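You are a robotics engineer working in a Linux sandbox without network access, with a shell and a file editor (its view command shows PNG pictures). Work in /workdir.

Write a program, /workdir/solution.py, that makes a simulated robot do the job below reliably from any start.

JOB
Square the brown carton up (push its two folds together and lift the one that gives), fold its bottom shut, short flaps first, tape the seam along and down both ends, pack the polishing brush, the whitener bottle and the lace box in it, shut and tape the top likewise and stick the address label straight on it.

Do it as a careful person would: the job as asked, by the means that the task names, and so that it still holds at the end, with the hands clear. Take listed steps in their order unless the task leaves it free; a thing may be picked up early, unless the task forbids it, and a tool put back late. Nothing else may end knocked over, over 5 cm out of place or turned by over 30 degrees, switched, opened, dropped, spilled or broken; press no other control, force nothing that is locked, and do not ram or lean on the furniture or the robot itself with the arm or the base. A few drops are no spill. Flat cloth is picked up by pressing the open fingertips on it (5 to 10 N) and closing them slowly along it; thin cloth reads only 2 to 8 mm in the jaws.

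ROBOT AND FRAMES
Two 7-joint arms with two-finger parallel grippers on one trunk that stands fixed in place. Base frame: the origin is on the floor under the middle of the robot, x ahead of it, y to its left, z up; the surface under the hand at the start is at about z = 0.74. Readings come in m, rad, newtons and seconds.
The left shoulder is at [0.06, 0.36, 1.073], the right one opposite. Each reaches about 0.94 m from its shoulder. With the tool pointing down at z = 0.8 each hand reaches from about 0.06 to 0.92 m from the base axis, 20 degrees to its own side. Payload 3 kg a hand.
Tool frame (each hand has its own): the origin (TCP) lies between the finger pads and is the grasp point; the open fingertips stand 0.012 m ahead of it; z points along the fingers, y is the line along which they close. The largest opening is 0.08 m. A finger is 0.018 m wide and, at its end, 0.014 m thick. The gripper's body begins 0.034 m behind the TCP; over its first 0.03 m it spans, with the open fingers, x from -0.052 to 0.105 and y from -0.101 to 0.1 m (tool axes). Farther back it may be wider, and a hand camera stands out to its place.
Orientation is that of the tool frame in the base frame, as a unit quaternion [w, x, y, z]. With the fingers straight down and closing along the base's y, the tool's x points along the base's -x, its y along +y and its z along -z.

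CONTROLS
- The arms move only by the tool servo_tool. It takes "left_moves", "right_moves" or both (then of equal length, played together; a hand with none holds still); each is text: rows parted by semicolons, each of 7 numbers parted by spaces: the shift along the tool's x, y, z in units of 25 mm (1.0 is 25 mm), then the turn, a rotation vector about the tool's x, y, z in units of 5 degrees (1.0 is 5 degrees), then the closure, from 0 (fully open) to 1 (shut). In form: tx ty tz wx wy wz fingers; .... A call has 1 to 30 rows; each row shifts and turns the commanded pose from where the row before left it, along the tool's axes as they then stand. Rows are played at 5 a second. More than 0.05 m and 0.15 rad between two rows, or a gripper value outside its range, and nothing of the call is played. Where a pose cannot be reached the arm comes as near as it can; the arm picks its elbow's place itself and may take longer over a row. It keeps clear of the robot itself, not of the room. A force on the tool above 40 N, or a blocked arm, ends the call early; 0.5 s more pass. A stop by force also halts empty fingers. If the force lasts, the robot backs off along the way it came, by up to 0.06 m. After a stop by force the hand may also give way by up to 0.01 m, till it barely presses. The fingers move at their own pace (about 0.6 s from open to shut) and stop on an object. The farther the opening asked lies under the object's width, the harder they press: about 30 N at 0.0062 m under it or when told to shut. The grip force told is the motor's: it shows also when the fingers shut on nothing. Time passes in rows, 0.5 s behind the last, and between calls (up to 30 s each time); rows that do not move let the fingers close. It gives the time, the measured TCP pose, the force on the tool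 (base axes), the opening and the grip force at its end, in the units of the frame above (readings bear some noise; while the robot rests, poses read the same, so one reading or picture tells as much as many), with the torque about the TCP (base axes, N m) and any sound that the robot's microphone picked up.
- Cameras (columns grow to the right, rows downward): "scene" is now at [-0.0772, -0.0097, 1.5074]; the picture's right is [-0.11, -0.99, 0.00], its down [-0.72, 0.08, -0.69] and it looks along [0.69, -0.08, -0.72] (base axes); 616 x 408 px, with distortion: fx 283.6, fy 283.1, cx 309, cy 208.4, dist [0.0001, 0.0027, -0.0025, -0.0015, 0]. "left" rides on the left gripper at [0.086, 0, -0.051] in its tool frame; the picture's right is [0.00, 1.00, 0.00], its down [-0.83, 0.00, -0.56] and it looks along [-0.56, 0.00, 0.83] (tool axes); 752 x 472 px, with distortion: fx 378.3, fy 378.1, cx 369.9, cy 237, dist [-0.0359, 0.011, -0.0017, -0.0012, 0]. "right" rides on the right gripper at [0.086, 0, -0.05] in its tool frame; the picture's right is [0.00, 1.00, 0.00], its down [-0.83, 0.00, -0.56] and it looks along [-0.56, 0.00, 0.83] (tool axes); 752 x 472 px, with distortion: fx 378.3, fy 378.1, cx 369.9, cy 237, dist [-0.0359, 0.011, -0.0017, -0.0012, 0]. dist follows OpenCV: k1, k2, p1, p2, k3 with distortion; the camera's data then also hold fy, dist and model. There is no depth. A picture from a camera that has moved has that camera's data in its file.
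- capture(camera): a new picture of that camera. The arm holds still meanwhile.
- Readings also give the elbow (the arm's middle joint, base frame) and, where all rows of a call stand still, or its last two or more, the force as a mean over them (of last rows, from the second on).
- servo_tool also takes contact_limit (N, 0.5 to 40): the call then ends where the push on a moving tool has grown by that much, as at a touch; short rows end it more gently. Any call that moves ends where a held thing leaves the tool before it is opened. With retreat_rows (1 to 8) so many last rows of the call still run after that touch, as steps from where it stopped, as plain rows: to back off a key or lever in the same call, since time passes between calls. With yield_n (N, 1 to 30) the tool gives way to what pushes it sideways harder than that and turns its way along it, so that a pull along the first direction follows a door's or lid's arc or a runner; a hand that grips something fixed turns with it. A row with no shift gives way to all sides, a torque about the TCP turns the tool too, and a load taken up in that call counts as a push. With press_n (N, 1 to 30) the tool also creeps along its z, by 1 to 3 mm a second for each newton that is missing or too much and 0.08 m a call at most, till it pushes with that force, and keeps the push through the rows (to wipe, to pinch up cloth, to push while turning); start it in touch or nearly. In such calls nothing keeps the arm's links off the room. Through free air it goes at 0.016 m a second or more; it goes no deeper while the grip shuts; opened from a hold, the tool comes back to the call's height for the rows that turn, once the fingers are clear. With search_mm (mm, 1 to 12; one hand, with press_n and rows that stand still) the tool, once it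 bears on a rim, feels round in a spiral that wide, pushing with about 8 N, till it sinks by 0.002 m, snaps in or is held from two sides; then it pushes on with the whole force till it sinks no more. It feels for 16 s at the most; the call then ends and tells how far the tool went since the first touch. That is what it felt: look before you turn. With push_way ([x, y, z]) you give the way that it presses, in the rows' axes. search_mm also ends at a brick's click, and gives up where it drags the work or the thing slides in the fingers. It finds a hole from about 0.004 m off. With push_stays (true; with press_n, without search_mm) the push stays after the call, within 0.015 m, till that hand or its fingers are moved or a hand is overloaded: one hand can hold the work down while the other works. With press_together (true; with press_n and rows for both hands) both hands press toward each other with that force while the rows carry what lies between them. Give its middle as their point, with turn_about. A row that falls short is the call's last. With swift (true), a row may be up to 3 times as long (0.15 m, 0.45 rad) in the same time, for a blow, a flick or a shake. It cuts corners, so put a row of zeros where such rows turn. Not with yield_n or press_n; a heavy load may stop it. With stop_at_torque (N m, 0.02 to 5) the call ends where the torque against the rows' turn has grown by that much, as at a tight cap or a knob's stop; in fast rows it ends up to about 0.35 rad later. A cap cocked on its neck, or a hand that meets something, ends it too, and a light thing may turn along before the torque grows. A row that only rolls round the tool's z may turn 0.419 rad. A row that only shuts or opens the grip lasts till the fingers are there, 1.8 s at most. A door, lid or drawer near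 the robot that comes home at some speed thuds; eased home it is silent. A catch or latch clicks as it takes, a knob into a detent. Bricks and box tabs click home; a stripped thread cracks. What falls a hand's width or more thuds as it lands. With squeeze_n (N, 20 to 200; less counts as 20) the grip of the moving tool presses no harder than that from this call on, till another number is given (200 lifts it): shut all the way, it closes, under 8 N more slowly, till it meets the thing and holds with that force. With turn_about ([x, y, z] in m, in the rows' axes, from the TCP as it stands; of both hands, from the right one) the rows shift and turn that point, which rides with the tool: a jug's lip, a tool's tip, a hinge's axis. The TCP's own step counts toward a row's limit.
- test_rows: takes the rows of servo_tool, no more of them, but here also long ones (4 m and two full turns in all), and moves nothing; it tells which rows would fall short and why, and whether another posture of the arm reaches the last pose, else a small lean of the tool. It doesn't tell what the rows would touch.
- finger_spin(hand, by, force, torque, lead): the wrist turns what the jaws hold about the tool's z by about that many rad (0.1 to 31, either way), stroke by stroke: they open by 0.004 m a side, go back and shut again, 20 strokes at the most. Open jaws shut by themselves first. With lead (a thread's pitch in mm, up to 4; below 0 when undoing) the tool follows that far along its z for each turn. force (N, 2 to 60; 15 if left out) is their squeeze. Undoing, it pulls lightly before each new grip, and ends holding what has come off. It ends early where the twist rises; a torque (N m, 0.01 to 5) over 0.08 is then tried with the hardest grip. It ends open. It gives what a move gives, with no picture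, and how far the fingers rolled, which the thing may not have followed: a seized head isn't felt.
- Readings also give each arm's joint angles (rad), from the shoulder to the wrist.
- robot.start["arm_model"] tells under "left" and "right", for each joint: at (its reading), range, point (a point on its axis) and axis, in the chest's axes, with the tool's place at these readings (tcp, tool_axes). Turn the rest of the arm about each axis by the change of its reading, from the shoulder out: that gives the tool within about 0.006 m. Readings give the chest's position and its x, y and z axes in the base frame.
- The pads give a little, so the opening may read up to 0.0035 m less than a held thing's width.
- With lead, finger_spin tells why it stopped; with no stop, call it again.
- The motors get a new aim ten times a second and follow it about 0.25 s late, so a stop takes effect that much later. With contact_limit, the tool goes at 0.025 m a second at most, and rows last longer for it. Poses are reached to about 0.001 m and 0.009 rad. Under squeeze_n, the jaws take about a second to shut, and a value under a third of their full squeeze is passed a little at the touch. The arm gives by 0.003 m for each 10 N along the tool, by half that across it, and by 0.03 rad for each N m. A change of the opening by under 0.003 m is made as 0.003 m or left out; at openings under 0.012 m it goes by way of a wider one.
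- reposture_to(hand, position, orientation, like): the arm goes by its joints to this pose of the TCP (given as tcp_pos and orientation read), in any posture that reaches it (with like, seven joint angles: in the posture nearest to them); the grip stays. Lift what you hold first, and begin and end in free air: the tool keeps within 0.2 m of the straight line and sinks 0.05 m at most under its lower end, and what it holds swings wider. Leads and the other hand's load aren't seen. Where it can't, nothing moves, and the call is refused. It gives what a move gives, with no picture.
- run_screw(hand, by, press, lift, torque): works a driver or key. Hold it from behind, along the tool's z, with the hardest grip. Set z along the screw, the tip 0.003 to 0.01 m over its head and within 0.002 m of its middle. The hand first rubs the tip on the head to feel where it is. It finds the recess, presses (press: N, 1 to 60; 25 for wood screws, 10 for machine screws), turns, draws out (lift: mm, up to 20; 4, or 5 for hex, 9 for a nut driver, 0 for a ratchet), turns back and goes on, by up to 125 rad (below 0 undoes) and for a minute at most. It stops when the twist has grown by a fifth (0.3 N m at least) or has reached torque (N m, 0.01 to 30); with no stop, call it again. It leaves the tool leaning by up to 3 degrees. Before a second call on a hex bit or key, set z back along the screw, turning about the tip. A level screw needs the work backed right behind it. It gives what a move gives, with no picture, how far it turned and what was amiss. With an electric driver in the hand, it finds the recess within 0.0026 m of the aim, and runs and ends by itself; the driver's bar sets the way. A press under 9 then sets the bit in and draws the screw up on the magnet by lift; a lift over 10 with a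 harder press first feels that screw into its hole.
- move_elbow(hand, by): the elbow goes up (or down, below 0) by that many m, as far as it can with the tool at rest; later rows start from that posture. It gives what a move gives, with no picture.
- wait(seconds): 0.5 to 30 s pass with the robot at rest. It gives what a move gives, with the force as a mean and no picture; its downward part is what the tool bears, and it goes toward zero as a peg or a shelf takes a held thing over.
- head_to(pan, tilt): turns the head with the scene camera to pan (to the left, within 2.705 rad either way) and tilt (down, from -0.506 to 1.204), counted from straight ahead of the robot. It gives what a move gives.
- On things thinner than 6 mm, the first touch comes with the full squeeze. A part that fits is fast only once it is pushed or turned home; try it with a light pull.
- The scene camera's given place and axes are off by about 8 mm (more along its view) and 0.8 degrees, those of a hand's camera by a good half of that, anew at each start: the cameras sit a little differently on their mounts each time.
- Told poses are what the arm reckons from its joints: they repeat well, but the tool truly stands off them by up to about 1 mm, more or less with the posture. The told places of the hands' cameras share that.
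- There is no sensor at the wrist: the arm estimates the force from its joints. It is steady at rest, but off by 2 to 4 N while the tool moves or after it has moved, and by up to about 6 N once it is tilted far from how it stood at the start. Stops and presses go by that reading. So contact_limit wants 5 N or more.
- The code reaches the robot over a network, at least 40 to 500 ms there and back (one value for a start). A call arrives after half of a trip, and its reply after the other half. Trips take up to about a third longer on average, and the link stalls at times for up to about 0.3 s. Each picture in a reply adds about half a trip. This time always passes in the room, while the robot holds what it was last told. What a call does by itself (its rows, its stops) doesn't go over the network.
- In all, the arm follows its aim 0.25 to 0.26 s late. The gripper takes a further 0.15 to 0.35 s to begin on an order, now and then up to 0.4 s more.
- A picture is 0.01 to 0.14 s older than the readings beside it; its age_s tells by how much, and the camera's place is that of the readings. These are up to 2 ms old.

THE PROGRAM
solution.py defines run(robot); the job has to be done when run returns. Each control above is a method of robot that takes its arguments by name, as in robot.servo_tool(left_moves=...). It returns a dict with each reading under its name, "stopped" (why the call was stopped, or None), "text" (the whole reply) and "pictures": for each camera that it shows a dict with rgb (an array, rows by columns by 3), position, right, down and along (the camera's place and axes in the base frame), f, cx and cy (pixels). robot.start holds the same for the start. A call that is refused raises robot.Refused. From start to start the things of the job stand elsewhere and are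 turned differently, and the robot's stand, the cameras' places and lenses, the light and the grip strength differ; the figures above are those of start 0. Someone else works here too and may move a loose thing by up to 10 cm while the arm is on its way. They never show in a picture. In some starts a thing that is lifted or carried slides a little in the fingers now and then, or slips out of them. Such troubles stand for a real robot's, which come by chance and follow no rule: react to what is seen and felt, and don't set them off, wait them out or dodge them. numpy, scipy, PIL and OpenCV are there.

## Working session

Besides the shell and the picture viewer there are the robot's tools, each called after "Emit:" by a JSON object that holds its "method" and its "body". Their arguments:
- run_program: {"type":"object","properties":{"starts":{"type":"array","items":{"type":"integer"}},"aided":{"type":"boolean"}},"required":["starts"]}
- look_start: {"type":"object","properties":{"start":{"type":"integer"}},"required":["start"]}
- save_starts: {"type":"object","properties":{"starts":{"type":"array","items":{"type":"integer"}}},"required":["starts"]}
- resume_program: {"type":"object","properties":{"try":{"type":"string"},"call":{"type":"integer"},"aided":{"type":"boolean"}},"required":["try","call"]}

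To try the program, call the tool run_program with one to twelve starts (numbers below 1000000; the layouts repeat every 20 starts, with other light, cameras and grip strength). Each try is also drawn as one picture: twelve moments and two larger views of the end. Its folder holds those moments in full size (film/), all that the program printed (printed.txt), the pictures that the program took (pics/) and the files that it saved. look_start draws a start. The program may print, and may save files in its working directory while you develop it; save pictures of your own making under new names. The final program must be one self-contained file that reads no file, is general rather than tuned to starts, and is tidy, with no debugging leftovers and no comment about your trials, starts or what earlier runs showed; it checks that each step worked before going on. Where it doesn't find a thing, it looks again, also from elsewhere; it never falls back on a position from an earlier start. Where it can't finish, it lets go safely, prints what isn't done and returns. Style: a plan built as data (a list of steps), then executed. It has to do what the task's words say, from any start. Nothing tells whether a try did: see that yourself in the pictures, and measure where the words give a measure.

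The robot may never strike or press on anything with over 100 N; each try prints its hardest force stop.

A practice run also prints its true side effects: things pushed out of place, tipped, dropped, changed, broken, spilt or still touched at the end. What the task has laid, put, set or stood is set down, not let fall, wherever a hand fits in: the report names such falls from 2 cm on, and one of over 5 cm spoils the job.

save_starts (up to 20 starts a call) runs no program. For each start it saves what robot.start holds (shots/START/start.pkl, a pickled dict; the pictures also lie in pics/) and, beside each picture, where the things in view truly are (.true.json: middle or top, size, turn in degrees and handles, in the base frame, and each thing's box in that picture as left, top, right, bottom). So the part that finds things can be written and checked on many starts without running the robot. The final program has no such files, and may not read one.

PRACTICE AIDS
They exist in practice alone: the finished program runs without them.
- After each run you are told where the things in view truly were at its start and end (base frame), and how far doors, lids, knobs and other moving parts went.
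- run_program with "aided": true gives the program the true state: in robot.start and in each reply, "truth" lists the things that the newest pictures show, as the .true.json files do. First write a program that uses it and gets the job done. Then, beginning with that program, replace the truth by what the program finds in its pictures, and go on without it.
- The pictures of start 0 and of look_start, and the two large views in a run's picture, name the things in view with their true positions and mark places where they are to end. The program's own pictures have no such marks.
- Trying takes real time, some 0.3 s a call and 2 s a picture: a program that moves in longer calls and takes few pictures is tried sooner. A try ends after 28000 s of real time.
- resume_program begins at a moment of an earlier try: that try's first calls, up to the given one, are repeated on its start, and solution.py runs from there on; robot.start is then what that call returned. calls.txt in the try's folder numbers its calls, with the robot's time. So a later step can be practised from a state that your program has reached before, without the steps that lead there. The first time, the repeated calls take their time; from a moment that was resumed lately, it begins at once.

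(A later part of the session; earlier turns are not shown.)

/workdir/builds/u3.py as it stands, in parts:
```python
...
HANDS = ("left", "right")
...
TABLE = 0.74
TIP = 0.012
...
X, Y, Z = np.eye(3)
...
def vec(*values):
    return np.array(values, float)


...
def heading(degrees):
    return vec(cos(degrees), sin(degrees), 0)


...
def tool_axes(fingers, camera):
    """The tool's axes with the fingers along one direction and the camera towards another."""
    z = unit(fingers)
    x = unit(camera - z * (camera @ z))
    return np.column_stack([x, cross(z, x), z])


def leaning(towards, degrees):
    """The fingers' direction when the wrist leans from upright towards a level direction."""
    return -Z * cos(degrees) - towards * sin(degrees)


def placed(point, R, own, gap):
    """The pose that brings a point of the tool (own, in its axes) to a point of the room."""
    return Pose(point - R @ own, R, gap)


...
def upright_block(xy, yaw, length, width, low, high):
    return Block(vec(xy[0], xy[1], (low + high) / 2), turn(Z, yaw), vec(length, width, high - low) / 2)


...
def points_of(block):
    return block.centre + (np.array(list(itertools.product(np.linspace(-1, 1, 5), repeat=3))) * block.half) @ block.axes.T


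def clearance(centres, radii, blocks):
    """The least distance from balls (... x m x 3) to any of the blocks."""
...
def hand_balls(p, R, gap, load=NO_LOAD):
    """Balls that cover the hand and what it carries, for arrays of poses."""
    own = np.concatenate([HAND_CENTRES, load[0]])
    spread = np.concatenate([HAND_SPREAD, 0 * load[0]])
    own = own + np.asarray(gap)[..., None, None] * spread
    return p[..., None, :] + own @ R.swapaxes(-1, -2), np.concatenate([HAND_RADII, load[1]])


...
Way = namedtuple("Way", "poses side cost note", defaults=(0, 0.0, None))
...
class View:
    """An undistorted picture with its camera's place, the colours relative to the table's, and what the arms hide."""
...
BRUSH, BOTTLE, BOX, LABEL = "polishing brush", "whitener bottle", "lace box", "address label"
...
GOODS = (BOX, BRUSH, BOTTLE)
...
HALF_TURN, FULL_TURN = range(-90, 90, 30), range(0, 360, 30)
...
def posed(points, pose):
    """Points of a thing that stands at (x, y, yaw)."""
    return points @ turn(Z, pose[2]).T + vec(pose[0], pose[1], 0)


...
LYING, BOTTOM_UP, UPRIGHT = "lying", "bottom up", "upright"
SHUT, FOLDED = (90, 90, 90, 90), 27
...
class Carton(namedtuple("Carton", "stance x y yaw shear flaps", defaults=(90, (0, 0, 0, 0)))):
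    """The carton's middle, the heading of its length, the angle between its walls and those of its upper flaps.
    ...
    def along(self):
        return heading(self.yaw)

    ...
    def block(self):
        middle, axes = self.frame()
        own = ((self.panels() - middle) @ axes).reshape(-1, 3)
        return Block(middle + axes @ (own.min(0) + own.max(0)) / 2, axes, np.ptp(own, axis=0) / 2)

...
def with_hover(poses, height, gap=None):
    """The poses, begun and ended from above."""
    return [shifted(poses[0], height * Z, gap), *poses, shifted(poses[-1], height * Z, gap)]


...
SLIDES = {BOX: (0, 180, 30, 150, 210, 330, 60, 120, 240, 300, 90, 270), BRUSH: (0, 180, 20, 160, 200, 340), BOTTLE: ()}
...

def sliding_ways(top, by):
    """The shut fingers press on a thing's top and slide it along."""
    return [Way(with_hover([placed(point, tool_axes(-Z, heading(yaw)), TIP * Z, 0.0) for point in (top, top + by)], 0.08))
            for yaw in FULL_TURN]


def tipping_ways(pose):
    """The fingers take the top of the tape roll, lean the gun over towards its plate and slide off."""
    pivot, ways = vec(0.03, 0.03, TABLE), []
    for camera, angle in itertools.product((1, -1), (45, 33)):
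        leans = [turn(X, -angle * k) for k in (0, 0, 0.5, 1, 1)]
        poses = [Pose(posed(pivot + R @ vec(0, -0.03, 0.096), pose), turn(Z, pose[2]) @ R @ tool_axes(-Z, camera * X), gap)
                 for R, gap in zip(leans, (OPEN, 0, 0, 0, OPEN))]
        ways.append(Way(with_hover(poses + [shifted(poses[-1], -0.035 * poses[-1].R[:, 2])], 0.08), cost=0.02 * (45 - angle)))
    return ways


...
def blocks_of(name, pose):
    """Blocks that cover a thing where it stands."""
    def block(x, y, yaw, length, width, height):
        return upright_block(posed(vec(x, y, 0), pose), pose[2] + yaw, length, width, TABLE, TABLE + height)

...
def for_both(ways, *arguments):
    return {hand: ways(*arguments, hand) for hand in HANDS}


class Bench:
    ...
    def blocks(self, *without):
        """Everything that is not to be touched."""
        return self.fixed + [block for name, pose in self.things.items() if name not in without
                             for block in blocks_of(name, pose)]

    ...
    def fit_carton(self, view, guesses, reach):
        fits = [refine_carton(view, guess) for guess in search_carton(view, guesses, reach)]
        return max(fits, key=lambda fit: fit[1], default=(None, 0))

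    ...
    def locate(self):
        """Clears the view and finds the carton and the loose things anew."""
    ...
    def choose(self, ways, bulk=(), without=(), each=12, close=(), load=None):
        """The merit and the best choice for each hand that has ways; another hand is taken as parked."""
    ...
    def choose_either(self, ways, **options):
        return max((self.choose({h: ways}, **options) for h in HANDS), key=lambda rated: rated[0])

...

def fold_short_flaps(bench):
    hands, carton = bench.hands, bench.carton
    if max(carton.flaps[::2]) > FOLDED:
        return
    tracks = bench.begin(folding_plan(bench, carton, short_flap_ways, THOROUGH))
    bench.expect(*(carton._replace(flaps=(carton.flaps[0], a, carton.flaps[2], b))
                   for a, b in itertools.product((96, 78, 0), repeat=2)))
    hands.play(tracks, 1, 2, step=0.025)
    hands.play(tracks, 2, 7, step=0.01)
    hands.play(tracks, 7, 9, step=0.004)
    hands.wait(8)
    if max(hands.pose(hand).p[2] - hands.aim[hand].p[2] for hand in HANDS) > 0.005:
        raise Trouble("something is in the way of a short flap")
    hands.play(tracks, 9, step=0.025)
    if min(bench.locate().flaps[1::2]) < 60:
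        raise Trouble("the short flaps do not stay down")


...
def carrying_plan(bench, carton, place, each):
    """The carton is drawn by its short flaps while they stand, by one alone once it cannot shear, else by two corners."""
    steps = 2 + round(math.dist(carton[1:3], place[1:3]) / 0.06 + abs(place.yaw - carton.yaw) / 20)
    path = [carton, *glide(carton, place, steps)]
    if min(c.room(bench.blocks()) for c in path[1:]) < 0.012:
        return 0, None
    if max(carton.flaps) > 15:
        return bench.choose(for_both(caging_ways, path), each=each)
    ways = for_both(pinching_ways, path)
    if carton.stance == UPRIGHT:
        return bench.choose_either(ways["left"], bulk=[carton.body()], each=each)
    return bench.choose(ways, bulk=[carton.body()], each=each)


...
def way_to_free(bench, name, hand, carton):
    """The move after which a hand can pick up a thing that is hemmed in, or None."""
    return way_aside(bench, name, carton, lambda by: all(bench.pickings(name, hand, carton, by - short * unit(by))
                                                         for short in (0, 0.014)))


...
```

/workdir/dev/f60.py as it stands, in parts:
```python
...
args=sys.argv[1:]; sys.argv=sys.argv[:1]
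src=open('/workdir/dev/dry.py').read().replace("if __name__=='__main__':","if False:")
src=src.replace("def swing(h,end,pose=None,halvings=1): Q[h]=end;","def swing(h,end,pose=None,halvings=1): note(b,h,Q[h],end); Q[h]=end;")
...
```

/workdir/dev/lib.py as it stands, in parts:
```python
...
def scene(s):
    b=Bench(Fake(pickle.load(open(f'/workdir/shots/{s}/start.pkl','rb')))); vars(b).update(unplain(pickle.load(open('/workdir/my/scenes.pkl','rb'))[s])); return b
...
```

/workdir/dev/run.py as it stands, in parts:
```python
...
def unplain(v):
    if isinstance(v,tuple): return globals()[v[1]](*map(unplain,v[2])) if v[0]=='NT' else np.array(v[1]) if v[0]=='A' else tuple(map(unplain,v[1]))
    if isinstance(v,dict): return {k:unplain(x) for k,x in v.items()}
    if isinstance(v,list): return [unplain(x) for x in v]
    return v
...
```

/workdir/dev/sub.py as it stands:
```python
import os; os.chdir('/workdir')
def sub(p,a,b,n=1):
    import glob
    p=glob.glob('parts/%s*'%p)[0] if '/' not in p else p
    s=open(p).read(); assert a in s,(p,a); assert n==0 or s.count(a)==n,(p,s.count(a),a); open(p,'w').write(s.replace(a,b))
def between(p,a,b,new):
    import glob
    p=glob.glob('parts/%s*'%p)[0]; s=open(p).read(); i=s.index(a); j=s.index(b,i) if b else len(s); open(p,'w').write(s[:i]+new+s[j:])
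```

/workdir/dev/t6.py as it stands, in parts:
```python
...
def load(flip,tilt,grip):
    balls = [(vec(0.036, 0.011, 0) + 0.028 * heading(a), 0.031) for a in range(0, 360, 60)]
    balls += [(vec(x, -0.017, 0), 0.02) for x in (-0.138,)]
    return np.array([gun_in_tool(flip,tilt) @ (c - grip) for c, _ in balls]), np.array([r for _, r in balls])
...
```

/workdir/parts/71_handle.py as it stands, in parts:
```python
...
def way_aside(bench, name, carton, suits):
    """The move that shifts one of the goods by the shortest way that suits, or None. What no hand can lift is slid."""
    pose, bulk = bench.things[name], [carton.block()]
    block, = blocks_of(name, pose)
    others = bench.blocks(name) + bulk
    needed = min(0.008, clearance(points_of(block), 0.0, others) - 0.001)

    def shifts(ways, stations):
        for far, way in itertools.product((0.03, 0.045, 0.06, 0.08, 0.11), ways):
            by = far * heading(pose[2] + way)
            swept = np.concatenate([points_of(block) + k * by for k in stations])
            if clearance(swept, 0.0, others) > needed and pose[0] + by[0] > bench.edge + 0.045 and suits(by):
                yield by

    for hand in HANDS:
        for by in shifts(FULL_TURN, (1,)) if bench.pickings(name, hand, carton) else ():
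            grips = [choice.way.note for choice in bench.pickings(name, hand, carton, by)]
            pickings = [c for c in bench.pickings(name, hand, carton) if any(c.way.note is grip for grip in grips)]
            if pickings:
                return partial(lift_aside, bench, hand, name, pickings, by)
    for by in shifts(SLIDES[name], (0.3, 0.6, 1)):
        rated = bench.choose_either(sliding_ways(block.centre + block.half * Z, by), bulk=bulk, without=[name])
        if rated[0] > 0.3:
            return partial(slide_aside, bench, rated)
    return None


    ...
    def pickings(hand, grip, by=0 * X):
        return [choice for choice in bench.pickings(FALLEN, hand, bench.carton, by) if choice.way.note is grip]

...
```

```bash
cd /workdir && sed -n 1,400p parts/46_carton.py
```

```text
# ---------------------------------------------------------------- the carton

LENGTH, WIDTH, HEIGHT = 0.24, 0.17, 0.101
CARD, FLAP, TAPE = 0.0035, 0.085, 0.048
LYING, BOTTOM_UP, UPRIGHT = "lying", "bottom up", "upright"
SHUT, FOLDED = (90, 90, 90, 90), 27
TAPED = 0.26
RIM = {BOTTOM_UP: 0.9255, UPRIGHT: 0.8415}


def face_shares(firsts, seconds):
    """Weights that turn a panel's four corners into a grid of points on it."""
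    return np.array([((1 - a) * (1 - b), a * (1 - b), a * b, (1 - a) * b) for a in firsts for b in seconds])


class Carton(namedtuple("Carton", "stance x y yaw shear flaps", defaults=(90, (0, 0, 0, 0)))):
    """The carton's middle, the heading of its length, the angle between its walls and those of its upper flaps.

    Walls and flaps are counted from the front one, which lies on the side away from `across`.
    """

    @property
    def along(self):
        return heading(self.yaw)

    @property
    def across(self):
        return heading(self.yaw + 90)

    @property
    def middle(self):
        return vec(self.x, self.y, 0)

    @property
    def shut(self):
        return min(self.flaps[::2]) > 78

    @property
    def taped(self):
        return self.stance == UPRIGHT or self.shut

    def at(self, along, across, up):
        """A point measured from the middle of the standing carton's rim."""
        return self.middle + along * self.along + across * self.across + (RIM[self.stance] + up) * Z

    def frame(self):
        """The middle of the tube and its axes, the last of which runs through it."""
        if self.stance == LYING:
            return (self.middle + (TABLE + CARD + WIDTH * sin(self.shear) / 2) * Z,
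                    np.column_stack([self.along, Z, -self.across]))
        return self.at(0, 0, -HEIGHT / 2), np.column_stack([self.along, self.across, Z])

    def panels(self):
        """The outer faces of the walls, the upper flaps and, while they are open, the lower flaps."""
        if self.shut:
            return self.shut_panels()
        long, short = LENGTH * X, WIDTH * heading(self.shear)
        corners = np.array([0 * X, long, long + short, short]) - (long + short) / 2
        walls, upper, lower = [], [], []
        for k, angle in enumerate(self.flaps):
            a, b = corners[k], corners[(k + 1) % 4]
            run = unit(b - a)
            out, half = cross(run, Z), (HEIGHT / 2 - CARD * (k % 2)) * Z
            walls.append(np.array([a - half, b - half, b + half, a + half]) + CARD * out)
            for flaps, way, fold in ((upper, 1, angle), (lower, -1, 0)):
                hinge = np.array([a + 0.002 * run, b - 0.002 * run]) + way * half
                hinge += CARD * (out * cos(fold) + way * Z * sin(fold))
                flaps.append(np.vstack([hinge, hinge[::-1] + FLAP * (way * Z * cos(fold) - out * sin(fold))]))
        middle, axes = self.frame()
        return np.array(walls + upper + lower * (self.stance != UPRIGHT)) @ axes.T + middle

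    def shut_panels(self):
        """The four sides, the two bare parts of the top, and the tape between them."""
        def corner(end, across, z):
            return self.middle + end * (LENGTH / 2 + CARD) * self.along + across * heading(self.yaw + self.shear) + z * Z

        top, side = RIM[self.stance] + CARD, WIDTH / 2 + CARD
        ring = [(-1, -side), (1, -side), (1, side), (-1, side)]
        sides = [[corner(*a, TABLE), corner(*b, TABLE), corner(*b, top), corner(*a, top)] for a, b in zip(ring, ring[1:] + ring)]
        strips = [[corner(-1, a, top), corner(1, a, top), corner(1, b, top), corner(-1, b, top)]
                  for a, b in ((-side, -TAPE / 2), (side, TAPE / 2), (-TAPE / 2, TAPE / 2))]
        return np.array(sides + strips)

    def ring(self, wider, up):
        """The corners of a level rectangle that is a little wider than the standing carton."""
        return np.array([self.at(x * (LENGTH / 2 + wider), y * (WIDTH / 2 + wider), up)
                         for x, y in ((1, 1), (1, -1), (-1, -1), (-1, 1))])

    def block(self):
        middle, axes = self.frame()
        own = ((self.panels() - middle) @ axes).reshape(-1, 3)
        return Block(middle + axes @ (own.min(0) + own.max(0)) / 2, axes, np.ptp(own, axis=0) / 2)

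    def body(self):
        """The block of the standing carton without its upper flaps and its rim."""
        return lowered(self._replace(flaps=SHUT).block(), 0.012)

    def overhang(self, edge):
        return edge - self.panels()[..., 0].min()

    def points(self):
        return (face_shares(np.linspace(0, 1, 9), (0, 0.5, 1)) @ self.panels()).reshape(-1, 3)

    def room(self, blocks):
        """How far the carton keeps from the blocks."""
        return clearance(self.points(), 0.0, blocks)

    def numbers(self):
        return vec(self.x, self.y, self.yaw, self.shear, *self.flaps)

    def with_numbers(self, numbers):
        return Carton(self.stance, *numbers[:4], tuple(numbers[4:]))


def in_sight(view, panels, points):
    """Whether points are hidden neither by the arms nor by the panels."""
    visible, sight = view.shows(points), view.camera()[0] - points
    sight /= np.linalg.norm(sight, axis=-1, keepdims=True)
    for a, b, _, d in panels:
        inverse = np.linalg.inv(np.column_stack([b - a, d - a, unit(cross(b - a, d - a))]))
        own, way = (points - a) @ inverse.T, sight @ inverse.T
        far = -own[..., 2] / (way[..., 2] + 1e-9)
        hit = own[..., :2] + far[..., None] * way[..., :2]
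        visible &= (far < 0.002) | (np.abs(hit - 0.5) > 0.498).any(-1)
    return visible


def edge_pieces(view, carton):
    """The visible pieces of the carton's edges, as a function that gives five points of each for any such carton."""
    panels = carton.panels()
    picks = []
    for p, flat in enumerate(view.project(panels)):
        for k in range(4):
            hinge = k % 2 == 0 if p < 4 else k == 0
            bent = 4 <= p < 8 and carton.flaps[p - 4] > 40 or p < 4 and k == 0 and carton.stance == UPRIGHT
            if (k != 3 if p < 4 else p < 6) if carton.shut else bent or not hinge:
                count = round(np.linalg.norm(flat[k] - flat[(k + 1) % 4]) / 16)
                picks += [(p, k, (n + np.linspace(0.1, 0.9, 5)) / count) for n in range(count)]
    p, k, share = (np.array(column) for column in zip(*picks))

    def points(panels):
        return panels[p, k][:, None] + share[..., None] * (panels[p, (k + 1) % 4] - panels[p, k])[:, None]

    visible = in_sight(view, panels, points(panels)).sum(1) > 3
    p, k, share = p[visible], k[visible], share[visible]
    return (lambda other: points(other.panels())), p


def normals_of(pixels):
    run = pixels[..., -1, :] - pixels[..., 0, :]
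    return run[..., ::-1] * (1, -1) / (np.linalg.norm(run, axis=-1, keepdims=True) + 1e-9)


def edge_strength(view, pixels, normals):
    """From 0 to 1, how much of an edge the picture shows along each piece."""
    step = view.sample(view.tone, pixels + normals[..., None, :]) - view.sample(view.tone, pixels - normals[..., None, :])
    mean = np.linalg.norm(step.mean(-2), axis=-1)
    return mean / (mean + 0.08)


def carton_scores(view, carton, shifts):
    """How well the picture's edges and colours bear out the carton, for each of some shifts. A shut top may bear the label."""
    marks = edge_pieces(view, carton)[0](carton)[:, ::2]
    faces = face_shares((0.08, 0.29, 0.5, 0.71, 0.92), (0.2, 0.8)) @ carton.panels()
    panel, spot = np.nonzero(in_sight(view, carton.panels(), faces))
    if min(len(marks), len(spot)) < 8:
        return np.zeros(len(shifts))
    redness = view.sample(view.redness, view.project(faces[panel, spot] + shifts[:, None]))
    colour = np.where(carton.shut & (panel == 6), np.interp(redness, (0, TAPED), (-1, 1)),
                      np.interp(redness, (-0.08, 0, 0.035, 0.16, TAPED), (-1, 0, 1, 1, -1)))
    colour[(redness < -0.1) & (panel > 3) & carton.shut] = 0.5
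    pixels = view.project(marks + shifts[:, None, None])
    return (np.minimum(edge_strength(view, pixels, normals_of(pixels)) / 0.62, 1).mean(1) + 0.6 * colour.mean(1)) / 1.6


def search_carton(view, guesses, reach):
    """The few best of the guesses, each shifted by up to a reach to where it fits the picture best."""
    steps = np.arange(-reach, reach + 0.001, 0.005)
    shifts = np.array([(x, y, 0) for x in steps for y in steps])
    rated = []
    for guess in guesses:
        scores = carton_scores(view, guess, shifts)
        x, y, _ = shifts[scores.argmax()]
        rated.append((scores.max(), guess._replace(x=guess.x + x, y=guess.y + y)))
    return [guess for _, guess in sorted(rated, key=lambda pair: -pair[0])[:4]]


def refine_carton(view, carton):
    """Draws the carton's edges onto the picture's. Gives the carton and how well it then fits."""
    prior = carton.numbers()
    rigid = carton.shear < 4 or carton.taped
    spread = vec(0.02, 0.02, 5, 0.1 if rigid else 5, *[0.3 if carton.stance == LYING else 4] * 4)
    for reach in (4, 2.5, 2):
        points, _ = edge_pieces(view, carton)
        pixels = view.project(points(carton))
        normals = normals_of(pixels)
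        offsets = np.arange(-reach, reach + 0.1, 0.25)
        profile = edge_strength(view, pixels + offsets[:, None, None, None] * normals[:, None], normals)
        best = (profile / (1 - profile) * np.exp(-0.5 * (offsets[:, None] / reach) ** 2)).argmax(0)
        weight = profile[best, np.arange(len(best))] * (best > 0) * (best < len(offsets) - 1)
        found = (pixels[:, 2] * normals).sum(1) + offsets[best]

        def residuals(numbers):
            miss = (view.project(points(carton.with_numbers(numbers))[:, 2]) * normals).sum(1) - found
            return np.concatenate([2 * weight * np.sign(miss) * np.sqrt(np.log1p(miss ** 2)), (numbers - prior) / spread])

        carton = carton.with_numbers(least_squares(residuals, carton.numbers(), x_scale=spread, max_nfev=8).x)
    return carton, carton_scores(view, carton, np.zeros((1, 3)))[0]
```

```bash
cd /workdir && python3 - <<'E'
import cv2,numpy as np,json
d='runs/096_start192/pics/'
names=['134_scene','140_scene','150_scene','154_scene','161_scene','167_scene','177_scene','190_scene','194_scene','201_scene','207_scene','220_scene','259_scene','268_scene','280_scene','294_scene']
T=[]
for n in names:
    im=cv2.imread(d+n+'.png')
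    im=cv2.resize(im[110:310,220:440],(352,320),interpolation=cv2.INTER_CUBIC)
    im=(255*(im/255.)**0.7).astype(np.uint8)
    cv2.putText(im,n,(3,16),0,0.6,(0,255,255),2); T.append(im)
cv2.imwrite('my/m.png',np.vstack([np.hstack(T[i:i+4]) for i in range(0,16,4)]))
E
```

```text
(no output)
```

View /workdir/my/m.png

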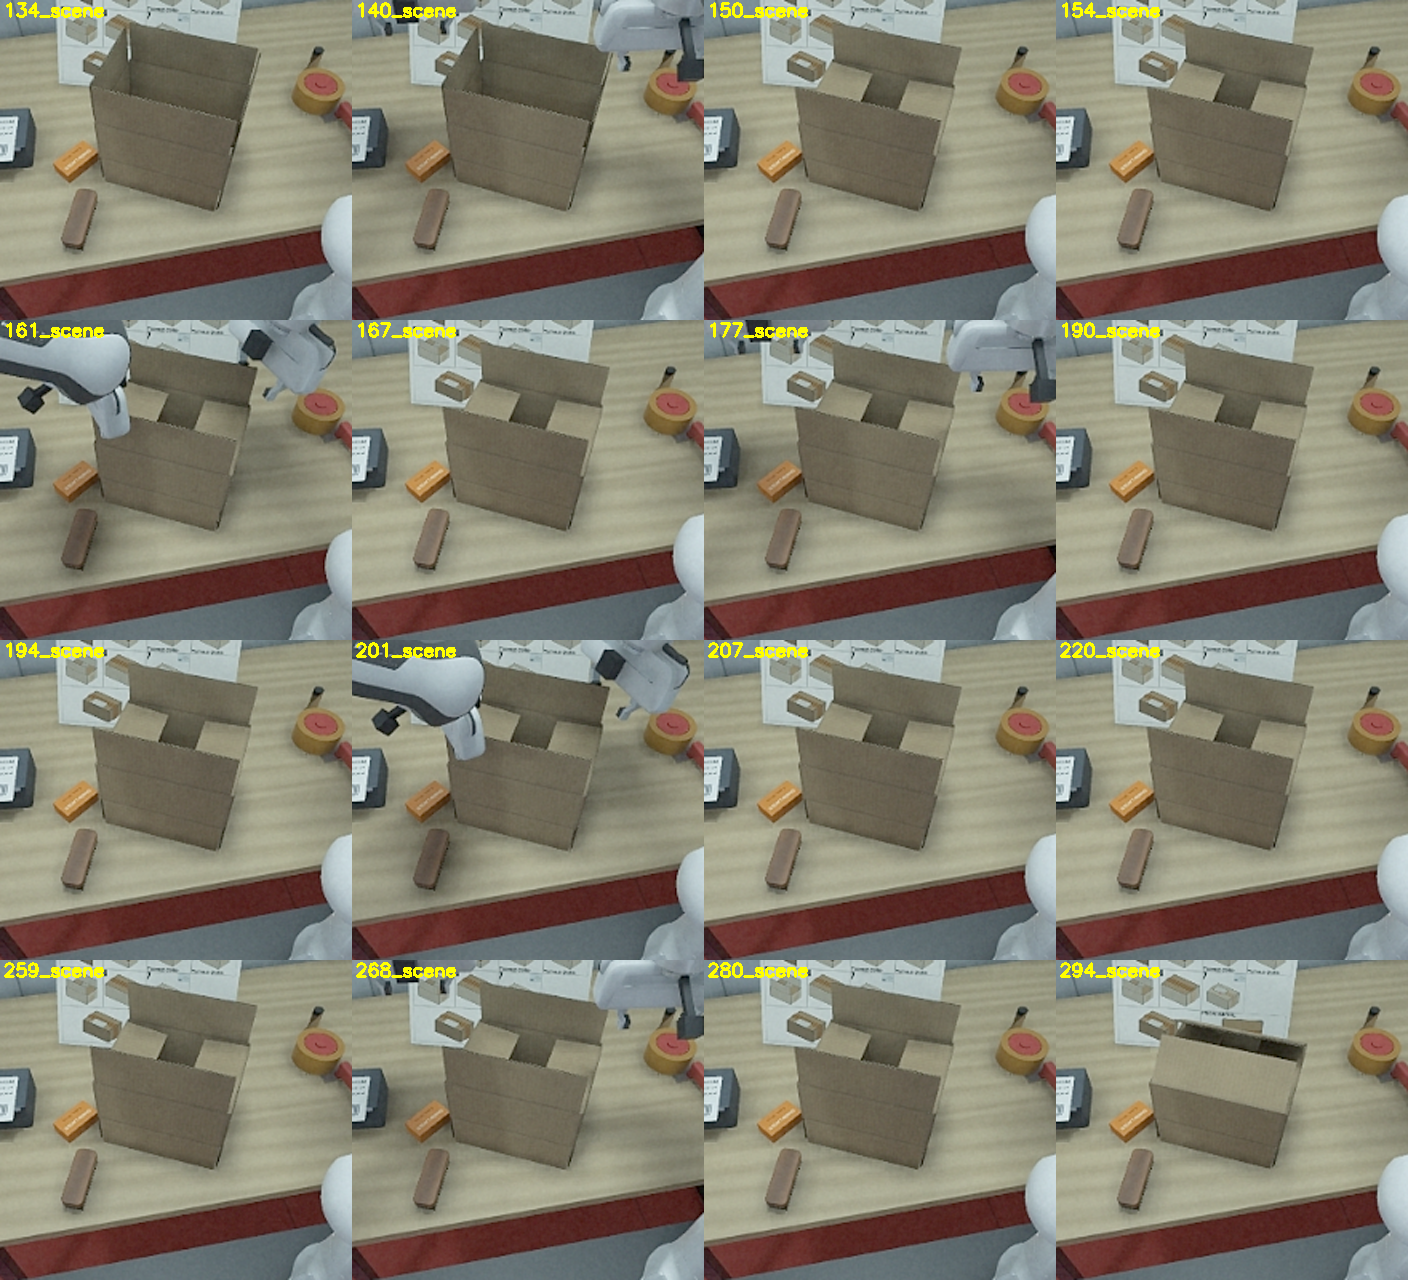

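```bash
cd /workdir && grep -n "def caging_ways" -A24 parts/50_ways.py; grep -n "def short_flap_ways" -A22 parts/50_ways.py; cat dev/f59.py | head -30; grep -n "def load_of" -B62 -A8 parts/50_ways.py | head -110
```

```text
90:def caging_ways(path, hand):
91-    """The open fingers straddle a corner of a carton whose flaps are folded, and go along with it through a path."""
92-    ways = []
93-    for (end, side), (lean, camera) in itertools.product(itertools.product((1, -1), repeat=2), ((0, 1), (20, 1), (0, -1))):
94-        poses = []
95-        for carton, off in ((path[0], 0.016), *((carton, -0.002) for carton in path), (path[-1], 0.016)):
96-            out = unit(end * carton.along + side * carton.across)
97-            point = carton.at(end * (LENGTH / 2 + CARD), side * (WIDTH / 2 + CARD), -0.02) + (off - 0.035) * out
98-            poses.append(placed(point, tool_axes(leaning(out, lean), camera * out), vec(-0.009 * camera, 0, TIP), 0.07))
99-        poses[-1] = poses[-1]._replace(gap=OPEN)
100-        if camera > 0 or path[0].shut:
101-            ways.append(Way(with_hover(poses, 0.08), (end + 2 * side) * (1 if hand == "left" else -1)))
102-    return ways
103-
104-
105-# ---------------------------------------------------------------- ways to pick things up
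106-
107-Grip = namedtuple("Grip", "point axes width")
108-ROLLER, ROLLER_RADIUS = vec(0.142, -0.0495, TABLE + 0.03), 0.012
109-GRIPS = {
110-    BOX: [Grip(vec(0.006 * camera, 0, TABLE + 0.021), tool_axes(-Z, camera * X), 0.048) for camera in (1, -1)],
111-    BRUSH: [Grip(vec(-0.014 * camera, 0, TABLE + 0.029), tool_axes(-Z, camera * X), 0.042) for camera in (1, -1)],
112-    BOTTLE: [Grip((TABLE + 0.068) * Z, tool_axes(leaning(heading(a), 20), heading(a)), 0.028) for a in range(0, 360, 30)],
113-    FALLEN: [Grip(FALLEN_CAP + x * X, tool_axes(leaning(X, lean), camera * X), width)
114-             for x, lean, camera, width in ((0.002, 42, -1, 0.028), (0.002, 18, 1, 0.028),
189:def short_flap_ways(carton, hand):
190-    """The open hand's inner finger folds a short flap in and down, then creases it against its wall."""
191-    line = [(-0.025, 0.125), (-0.025, 0.065), (-0.01, 0.065), (0.015, 0.055), (0.03, 0.04), (0.04, 0.02), (0.042, 0),
192-            (0.042, -0.038), (0.026, -0.038), (0.042, -0.038), (0.042, 0.02), (0.03, 0.125)]
193-    ways = []
194-    for end in (1, -1):
195-        out = end * carton.along
196-        for side in (1, -1):
197-            R = tool_axes(-Z, side * carton.across * cos(20) + out * sin(20))
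198-            inner = vec(0, -0.047 * np.sign(R[:, 1] @ out), TIP)
199-            poses = [placed(carton.at(end * (LENGTH / 2 - d), 0, z - 0.003), R, inner, OPEN) for d, z in line]
200-            ways.append(Way(poses, end if hand == "left" else -end))
201-    return ways
202-
203-
204-def long_flap_ways(carton, hand):
205-    """The shut fingers push a long flap over from outside, press it and lift off."""
206-    line = [(0, 0.125, 0.03), (0, 0.066, 0.03), (0, 0.066, 0.004), (15, 0.066, 0), (35, 0.06, 0), (60, 0.052, 0),
207-            (78, 0.045, 0), (92, 0.042, 0), (50, 0.052, 0.004), (25, 0.08, 0.02), (0, 0.125, 0.03)]
208-    ways = []
209-    for side in (1, -1):
210-        out = side * carton.across
211-        holds = [(tool_axes(leaning(out, lean), turn(Z, yaw) @ out), 0.004 * abs(lean - 20) + 0.003 * abs(yaw))
exec(open('/workdir/dev/lib.py').read())
# gun sightings in the saved pictures of a run without harness: f59.py RUN NAME...
run=sys.argv[1]; b=scene(int(run.split('start')[1])%20); b.carton=None; ims=[]
for n in sys.argv[2:]:
    p=json.load(open(f'/workdir/runs/{run}/pics/{n}.json')); p['rgb']=cv2.imread(f'/workdir/runs/{run}/pics/{n}.png')[...,::-1].copy()
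    v=View(p,np.zeros(6),[np.array([[0,0,3.]]),np.array([.01])])
    K=np.array([[p['f'],0,p['cx']],[0,p['fy'],p['cy']],[0,0,1]]); im=cv2.undistort(p['rgb'],K,np.array(p['dist']))
    for s in sightings(v,KINDS[GUN],b.free(v))[:1]:
        print(n,p['position'],s.pose,'%.2f %.2f'%(s.match,s.seen))
        for h in hulls(v,KINDS[GUN],s.pose): cv2.polylines(im,[h.round().astype(np.int32)],True,(0,255,0))
        for q in s.outline: cv2.circle(im,tuple(q.astype(int)),1,(0,0,255))
    ims.append(cv2.resize(im,(600,377)))
sheet(ims,2)
69-        poses += [poses[-1]._replace(gap=0.04), shifted(poses[-1], 0.08 * Z, 0.04)]
70-        ways.append(Way(poses, cost=0.01 * (pitch - 40) + 0.003 * abs(skew) + 2 * along))
71-    return ways
72-
73-
74-def pinching_ways(path, hand):
75-    """The hand pinches a short flap of the standing carton and goes along with it through a path."""
76-    lifts = [0] + [0.003] * (len(path) - 2) + [0]
77-    off_corner = np.interp(path[0].shear, (20, 50), (0.045, 0))
78-    ways = []
79-    for end, camera, (lean, height) in itertools.product((1, -1), (1, -1), ((0, 0.06), (16, 0.071))):
80-        poses = []
81-        for carton, lift in zip(path, lifts):
82-            run = heading(carton.yaw + carton.shear)
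83-            point = carton.at(end * LENGTH / 2, 0, height + lift) + end * (cross(run, Z) * CARD / 2 - run * off_corner)
84-            poses.append(Pose(point, tool_axes(leaning(-camera * run, lean), camera * run), 0.0))
85-        poses = [poses[0]._replace(gap=0.04), *poses, poses[-1]._replace(gap=0.04)]
86-        ways.append(Way(with_hover(poses, 0.07), end if hand == "left" else -end, 0.015 * lean))
87-    return ways
88-
89-
90-def caging_ways(path, hand):
91-    """The open fingers straddle a corner of a carton whose flaps are folded, and go along with it through a path."""
92-    ways = []
93-    for (end, side), (lean, camera) in itertools.product(itertools.product((1, -1), repeat=2), ((0, 1), (20, 1), (0, -1))):
94-        poses = []
95-        for carton, off in ((path[0], 0.016), *((carton, -0.002) for carton in path), (path[-1], 0.016)):
96-            out = unit(end * carton.along + side * carton.across)
97-            point = carton.at(end * (LENGTH / 2 + CARD), side * (WIDTH / 2 + CARD), -0.02) + (off - 0.035) * out
98-            poses.append(placed(point, tool_axes(leaning(out, lean), camera * out), vec(-0.009 * camera, 0, TIP), 0.07))
99-        poses[-1] = poses[-1]._replace(gap=OPEN)
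100-        if camera > 0 or path[0].shut:
101-            ways.append(Way(with_hover(poses, 0.08), (end + 2 * side) * (1 if hand == "left" else -1)))
102-    return ways
103-
104-
105-# ---------------------------------------------------------------- ways to pick things up
106-
107-Grip = namedtuple("Grip", "point axes width")
108-ROLLER, ROLLER_RADIUS = vec(0.142, -0.0495, TABLE + 0.03), 0.012
109-GRIPS = {
110-    BOX: [Grip(vec(0.006 * camera, 0, TABLE + 0.021), tool_axes(-Z, camera * X), 0.048) for camera in (1, -1)],
111-    BRUSH: [Grip(vec(-0.014 * camera, 0, TABLE + 0.029), tool_axes(-Z, camera * X), 0.042) for camera in (1, -1)],
112-    BOTTLE: [Grip((TABLE + 0.068) * Z, tool_axes(leaning(heading(a), 20), heading(a)), 0.028) for a in range(0, 360, 30)],
113-    FALLEN: [Grip(FALLEN_CAP + x * X, tool_axes(leaning(X, lean), camera * X), width)
114-             for x, lean, camera, width in ((0.002, 42, -1, 0.028), (0.002, 18, 1, 0.028),
115-                                            (-0.034, 0, 1, 0.04), (-0.034, 0, -1, 0.04))],
116-    GUN: [Grip(vec(x, -0.017, ROLLER[2]), tool_axes(leaning(-X, tilt), camera * X), 0.022)
117-          for x, tilt, camera in ((-0.034, 25, 1), (-0.032, 14, -1))],
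118-}
119-SLIDES = {BOX: (0, 180, 30, 150, 210, 330, 60, 120, 240, 300, 90, 270), BRUSH: (0, 180, 20, 160, 200, 340), BOTTLE: ()}
120-BULKS = {
121-    BOX: [(x, 0, 0.015, 0.03) for x in (-0.02, 0.02)],
122-    BRUSH: [(x, 0, 0.019, 0.03) for x in (-0.04, 0, 0.04)],
123-    BOTTLE: [(0, 0, 0.025, 0.03)],
124-    FALLEN: [(-0.012, 0, 0.021, 0.03)],
125-    GUN: [*((0.036 + 0.028 * cos(a), 0.01 + 0.028 * sin(a), 0.03, 0.031) for a in range(0, 360, 60)),
126-          *((*ROLLER[:2], z, 0.013) for z in (0.015, 0.045)), (0.105, -0.028, 0.03, 0.026),
127-          *((x, -0.017, 0.03, 0.018) for x in (-0.08, -0.11, -0.138))],
128-}
129-
130-
131:def load_of(name, grip):
132-    """Balls that cover a thing, in the axes of the tool that holds it."""
133-    balls = np.array(BULKS[name])
134-    return (balls[:, :3] + TABLE * Z - grip.point) @ grip.axes, balls[:, 3]
135-
136-
137-def stood_up(grip):
138-    """A grip on the fallen bottle, as a grip on the standing one."""
139-    tip = turn(Y, -90)
```

```bash
cd /workdir && python3 - <<'E'
import cv2,numpy as np,json
d='runs/096_start191/pics/'
names=['286_scene','292_left','300_scene','306_scene','307_left','323_scene']
T=[]
for n in names:
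    im=cv2.imread(d+n+'.png')
    if 'scene' in n: im=im[110:290,160:440]
    im=cv2.resize(im,(470,300),interpolation=cv2.INTER_CUBIC)
    im=(255*(im/255.)**0.8).astype(np.uint8)
    cv2.putText(im,n,(3,16),0,0.6,(0,255,255),2); T.append(im)
cv2.imwrite('my/m.png',np.vstack([np.hstack(T[i:i+3]) for i in range(0,6,3)]))
E
```

```text
(no output)
```

View /workdir/my/m.png

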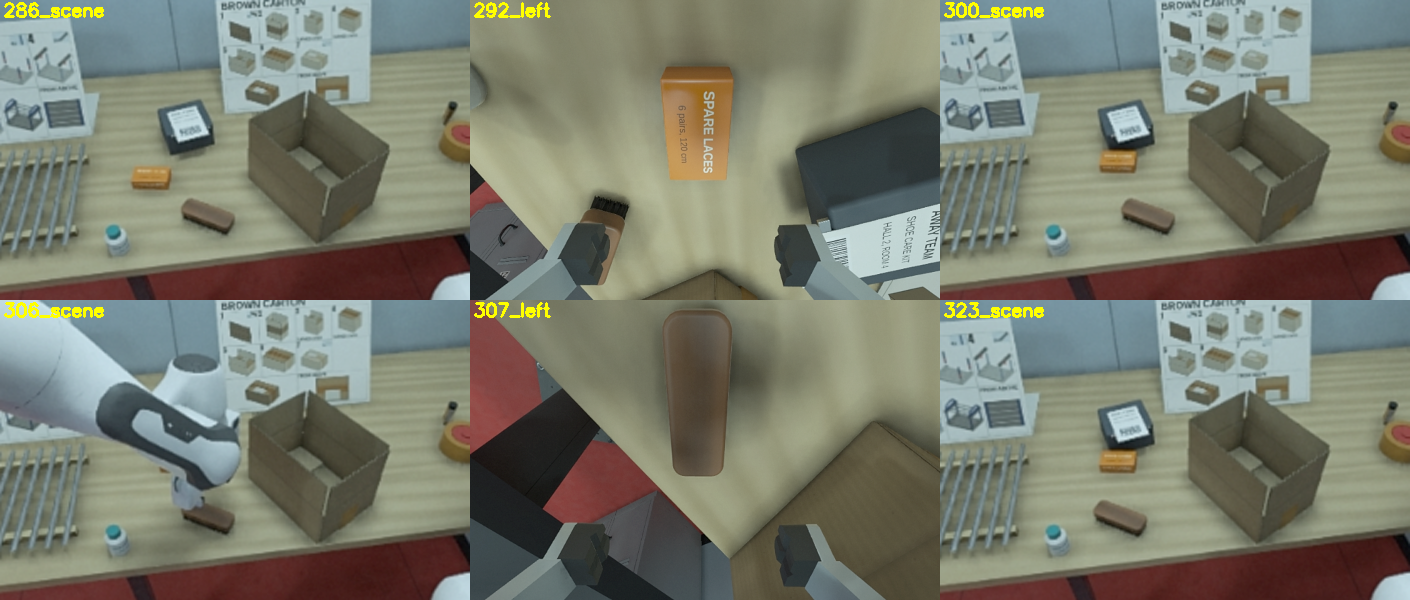

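```bash
cd /workdir && cat > dev/f62.py <<'E'
exec(open('/workdir/dev/lib.py').read())
# scores of the short flaps' hypotheses in saved pictures: f62.py RUN STANCE NAME...
def saved(run,n):
    p=json.load(open(f'/workdir/runs/{run}/pics/{n}.json')); p['rgb']=cv2.imread(f'/workdir/runs/{run}/pics/{n}.png')[...,::-1].copy()
    return View(p,np.zeros(6),[np.array([[0,0,3.]]),np.array([.01])])
if __name__=='__main__':
    run=sys.argv[1]; b=scene(int(run.split('start')[1])%20)
    v=saved(run,sys.argv[2])
    c,s=b.fit_carton(v,[Carton(BOTTOM_UP,b.edge+0.17,-0.18,y) for y in range(0,180,6)],0.12); print(c,s)
    for n in sys.argv[2:]:
        v=saved(run,n); out=[]
        for f in itertools.product((96,78,0),repeat=2):
            g=c._replace(flaps=(c.flaps[0],f[0],c.flaps[2],f[1])); k,s=b.fit_carton(v,[g],0.035); out.append('%d/%d>%d/%d %.3f'%(*f,*k.flaps[1::2],s))
        print(n,' | '.join(out))
E
python3 dev/f62.py 096_start192 134_scene 150_scene 154_scene 167_scene 190_scene 280_scene; grep -n "def best_of" -A22 parts/*.py; grep -n "def clearance" -A12 parts/10*
```

```text
Carton(stance='bottom up', x=np.float64(0.45261630988229246), y=np.float64(-0.16976752903224474), yaw=np.float64(61.45647989999045), shear=np.float64(87.37194869480852), flaps=(np.float64(-6.971877919004534), np.float64(-2.00486870660616), np.float64(3.7264495142434355), np.float64(2.3534193565764054))) 0.9007968745992652
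134_scene 96/96>95/94 0.819 | 96/78>95/78 0.814 | 96/0>95/0 0.868 | 78/96>79/94 0.819 | 78/78>79/78 0.816 | 78/0>79/0 0.867 | 0/96>-5/94 0.882 | 0/78>-5/76 0.875 | 0/0>-5/0 0.900
150_scene 96/96>90/93 0.936 | 96/78>90/83 0.926 | 96/0>90/2 0.927 | 78/96>83/93 0.926 | 78/78>83/82 0.917 | 78/0>84/2 0.926 | 0/96>1/92 0.860 | 0/78>0/82 0.855 | 0/0>2/2 0.863
154_scene 96/96>91/93 0.927 | 96/78>90/83 0.930 | 96/0>91/1 0.921 | 78/96>83/92 0.925 | 78/78>83/83 0.926 | 78/0>84/2 0.922 | 0/96>1/92 0.863 | 0/78>0/83 0.857 | 0/0>2/2 0.862
167_scene 96/96>90/92 0.934 | 96/78>89/83 0.927 | 96/0>90/2 0.921 | 78/96>84/92 0.924 | 78/78>83/82 0.915 | 78/0>84/3 0.920 | 0/96>1/92 0.856 | 0/78>1/82 0.851 | 0/0>2/2 0.856
190_scene 96/96>91/93 0.942 | 96/78>92/81 0.937 | 96/0>91/3 0.950 | 78/96>84/93 0.943 | 78/78>84/82 0.941 | 78/0>84/3 0.956 | 0/96>0/93 0.867 | 0/78>1/77 0.872 | 0/0>1/3 0.877
280_scene 96/96>91/93 0.917 | 96/78>91/81 0.915 | 96/0>92/2 0.913 | 78/96>84/93 0.917 | 78/78>84/82 0.910 | 78/0>85/2 0.915 | 0/96>3/93 0.852 | 0/78>2/81 0.846 | 0/0>2/3 0.855
parts/72_square.py:3:def best_of(candidates, rate, patience=250):
parts/72_square.py-4-    """The best of the first candidates: the more have been rated, the less is enough. `rate` is told the merit to beat."""
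parts/72_square.py-5-    best = (0, None)
parts/72_square.py-6-    for tried, candidate in enumerate(itertools.islice(candidates, 3 * patience)):
parts/72_square.py-7-        best = max(best, (rate(candidate, best[0]), candidate), key=lambda rated: rated[0])
parts/72_square.py-8-        if best[0] > np.interp(tried, (0, patience), (0.9, 0.25)):
parts/72_square.py-9-            break
parts/72_square.py-10-    return best
parts/72_square.py-11-
parts/72_square.py-12-
parts/72_square.py-13-def slides(bench):
parts/72_square.py-14-    """Free paths along which the flat carton can be slid, the shortest first."""
parts/72_square.py-15-    carton, blocks = bench.carton, bench.blocks()
parts/72_square.py-16-    outline = carton._replace(x=0, y=0, yaw=0).points()
parts/72_square.py-17-    needed = min(0.012, carton.room(blocks) - 0.001)
parts/72_square.py-18-    queue, met = [(0, (0, 0, 0), [])], {(0, 0, 0)}
parts/72_square.py-19-    while queue:
parts/72_square.py-20-        far, cell, path = heapq.heappop(queue)
parts/72_square.py-21-        here = carton.with_numbers(carton.numbers() + np.pad(vec(0.015, 0.015, 5) * cell, (0, 5)))
parts/72_square.py-22-        room = clearance(posed(outline, here[1:4]), 0.0, blocks)
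parts/72_square.py-23-        if room < needed or here.x < min(bench.edge + 0.07, carton.x) or far > 0.35:
parts/72_square.py-24-            continue
parts/72_square.py-25-        if room > 0.012:
107:def clearance(centres, radii, blocks):
108-    """The least distance from balls (... x m x 3) to any of the blocks."""
109-    least = np.full(centres.shape[:-2], 1.0)
110-    for block in blocks:
111-        out = np.abs((centres - block.centre) @ block.axes) - block.half
112-        inside = np.minimum(np.maximum(np.maximum(out[..., 0], out[..., 1]), out[..., 2]), 0)
113-        np.maximum(out, 0, out=out)
114-        least = np.minimum(least, (np.sqrt(np.einsum("...i,...i", out, out)) + inside - radii).min(-1))
115-    return least
116-
117-
118-def between(a, ra, b, rb):
119-    """The least distance between two sets of balls."""
```

```bash
cd /workdir && rm -rf parts_u3 && cp -r parts parts_u3 && cat > dev/f63.py <<'E'
exec(open('/workdir/dev/lib.py').read())
# how often can a good that someone has moved not be had by any hand?
def dried(s,k):
    b=scene(s); vars(b).update(unplain(pickle.load(open(f'/workdir/my/dry{s}_{k}.pkl','rb')))); b.lost={}; b.found_again={}; return b
def state_of(b,name):
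    if any(b.pickings(name,h,b.carton) for h in HANDS): return 'p'
    for h in HANDS:
        m=way_to_free(b,name,h,b.carton)
        if m: return 's' if m.func is slide_aside else 'l'
    return 'X'
if __name__=='__main__':
  tot={}
  for s in map(int,sys.argv[1:]):
    b=dried(s,5); rng=np.random.default_rng(s); line=[]
    b.carton=b.carton._replace(y=min(b.carton.y,-0.2))
    for name in GOODS:
        home=b.things[name].copy(); n=0
        for _ in range(60):
            p=home+rng.uniform(0.04,0.1)*heading(rng.uniform(0,360))
            body=[upright_block(posed(vec(0.026,0,0),b.things[LABEL]),b.things[LABEL][2],0.1,0.11,TABLE,TABLE+0.076)]
            if p[0]<b.edge+0.04 or p[1]>0.3 or clearance(points_of(blocks_of(name,p)[0]),0.0,b.blocks(name,LABEL)+body+[b.carton.block()])<0.01: continue
            b.things[name]=p; t=time.process_time(); r=state_of(b,name); tot[name,r]=tot.get((name,r),0)+1
            line.append(r if r!='X' else 'X(%s %.2f %.2f %.0f; room %s)'%(name[:5],*p,' '.join('%s %.2f'%(o[:5],clearance(points_of(blocks_of(name,p)[0]),0.0,blocks_of(o,b.things[o]))) for o in b.things if o!=name and math.dist(b.things[o][:2],p[:2])<0.17)))
            n+=1
            if n==6: break
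        b.things[name]=home; line.append('|')
    print(s,''.join(line),flush=True)
  print(tot)
E
(timeout 500 python3 dev/f63.py 0 1 2 3 4 5 6 7 8 9 > my/a.txt 2>&1 &  timeout 500 python3 dev/f63.py 10 11 12 13 14 15 16 17 18 19 > my/b.txt 2>&1; wait); cat my/a.txt my/b.txt | cut -c1-420
```

```text
0 ppsspp|ppspss|ppppX(white 0.61 0.01 11; room lace  0.05 addre 0.02)p|
1 ppspps|pppspp|pppppp|
2 psX(lace  0.48 0.16 85; room addre -0.01)psp|pX(polis 0.38 -0.11 30; room white 0.09)X(polis 0.30 -0.14 30; room )sX(polis 0.36 -0.11 30; room white 0.09)s|pppppp|
3 pppsps|pppppp|pppppp|
4 ppppsp|pppsps|pppX(white 0.48 0.15 -7; room polis 0.02 addre -0.02)pp|
5 spssss|spssss|pppppp|
6 pppppp|sspsps|pppppp|
7 pppppp|ssppss|pppppp|
8 pppppp|ppsppp|pppppp|
9 ssspps|pppssp|pppppp|
{('lace box', 'p'): 41, ('lace box', 's'): 18, ('polishing brush', 'p'): 33, ('polishing brush', 's'): 24, ('whitener bottle', 'p'): 58, ('whitener bottle', 'X'): 2, ('lace box', 'X'): 1, ('polishing brush', 'X'): 3}
10 psspss|psspss|pppppp|
11 ppsppp|sppsps|pppppp|
12 pspppp|pppppp|pppppp|
13 pppppp|ppsppp|pppppp|
14 ppsppp|psX(polis 0.45 -0.05 -1; room lace  0.09)spp|pppppp|
15 pppppp|pppppp|pppX(white 0.56 0.01 -3; room addre 0.02)pX(white 0.48 -0.04 -3; room )|
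16 pppppp|ppppps|pppppp|
17 sspssp|pppppp|pppppp|
18 spsspp|pppppp|pppppp|
19 pppppp|ppppss|pppppp|
{('lace box', 'p'): 46, ('lace box', 's'): 14, ('polishing brush', 'p'): 46, ('polishing brush', 's'): 13, ('whitener bottle', 'p'): 58, ('polishing brush', 'X'): 1, ('whitener bottle', 'X'): 2}
```

```bash
cd /workdir && grep -n "def leaning" -A4 parts/10*; grep -n "def tool_axes" -A6 parts/10*; python3 - <<'E'
exec(open('/workdir/dev/sub.py').read())
between('50','def sliding_ways(top, by):','def tipping_ways','''def sliding_ways(top, by, lean):
    """The shut fingers press on a thing's top and slide it along."""
    axes = [tool_axes(leaning(heading(yaw), lean), heading(yaw)) for yaw in FULL_TURN]
    edge = vec(-0.009 * np.sign(lean), 0, TIP)
    return [Way(with_hover([placed(point, R, edge, 0.0) for point in (top, top + by)], 0.08)) for R in axes]


''')
sub('71','''    for by in shifts(SLIDES[name], (0.3, 0.6, 1)):
        rated = bench.choose_either(sliding_ways(block.centre + block.half * Z, by), bulk=bulk, without=[name])
        if rated[0] > 0.3:
            return partial(slide_aside, bench, rated)
''','''    for lean in (0, 35):
        for by in shifts(SLIDES[name], (0.3, 0.6, 1)):
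            rated = bench.choose_either(sliding_ways(block.centre + block.half * Z, by, lean), bulk=bulk, without=[name])
            if rated[0] > 0.3:
                return partial(slide_aside, bench, rated)
''')
sub('74','''    if max(carton.flaps) > 15:
        return bench.choose(for_both(caging_ways, path), each=each)
''','''    if max(carton.flaps) > 15:
        return bench.choose(for_both(caging_ways, path), each=each) if min(carton.flaps[::2]) > FOLDED else (0, None)
''')
sub('74','''def fold_short_flaps(bench):
''','''def fold_short_flaps(bench):
    """A flap that stands edge-on to the camera looks much like a folded one, so one in doubt is creased just once more."""
''')
sub('74','''    if min(bench.locate().flaps[1::2]) < 60:
''','''    if min(bench.locate().flaps[1::2]) < 60 and max(carton.flaps[1::2]) < 60:
''')
E
cat > dev/f64.py <<'E'
import sys; sys.argv=sys.argv[:1]
exec(open('/workdir/dev/f63.py').read().replace("if __name__=='__main__':","if False:"))
b=dried(11,5); print(b.things,b.carton)
b.carton=Carton(UPRIGHT,0.540,-0.239,119)
b.things[BRUSH]=b.things[BRUSH]+vec(0.004,0.059,0)
for dx,dy in ((0,0),(0.008,0),(0.015,0),(0.01,0.03),(0.0,-0.03)):
    b.things[BOX]=vec(0.668+dx,0.063+dy,b.things[BOX][2]); t=time.process_time()
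    for h in HANDS:
        m=way_to_free(b,BOX,h,b.carton)
        if m:
            merit,ch=m.args[1]; (hh,c),=ch.items(); P=c.way.poses
            print(dx,dy,h,m.func.__name__,'%.2f'%merit,hh,'z',P[1].R[:,2],'x',P[1].R[:,0],'p',P[1].p,'by',P[2].p-P[1].p,'low',hand_balls(P[1].p,P[1].R,0)[0][:,2].min())
        else: print(dx,dy,h,None)
    print(time.process_time()-t)
E
python3 dev/f64.py
```

```text
77:def leaning(towards, degrees):
78-    """The fingers' direction when the wrist leans from upright towards a level direction."""
79-    return -Z * cos(degrees) - towards * sin(degrees)
80-
81-
70:def tool_axes(fingers, camera):
71-    """The tool's axes with the fingers along one direction and the camera towards another."""
72-    z = unit(fingers)
73-    x = unit(camera - z * (camera @ z))
74-    return np.column_stack([x, cross(z, x), z])
75-
76-
{'lace box': array([  0.623,   0.13 , -99.83 ]), 'polishing brush': array([ 0.484,  0.005, 57.404]), 'whitener bottle': array([0.442, 0.195, 0.153]), 'address label': array([ 0.743,  0.033, 12.902]), 'tape gun': array([ 0.582, -0.681, 18.674])} Carton(stance='upright', x=0.5430000000000001, y=-0.16000000000000014, yaw=-140.0, shear=90, flaps=(0, 0, 0, 0))
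0 0 left slide_aside 0.58 right z [ 0.497 -0.287 -0.819] x [-0.709  0.41  -0.574] p [0.656 0.07  0.775] by [-0.028  0.075  0.   ] low 0.7704741506810007Traceback (most recent call last):
  File "/workdir/dev/f64.py", line 9, in <module>
    m=way_to_free(b,BOX,h,b.carton)
  File "<string>", line 2450, in way_to_free
  File "<string>", line 1860, in way_aside
  File "<string>", line 1850, in shifts
  File "<string>", line 2450, in <lambda>
  File "<string>", line 2450, in <genexpr>
  File "<string>", line 1686, in pickings
  File "<string>", line 300, in rate
TypeError: 'numpy.float64' object is not callable
```

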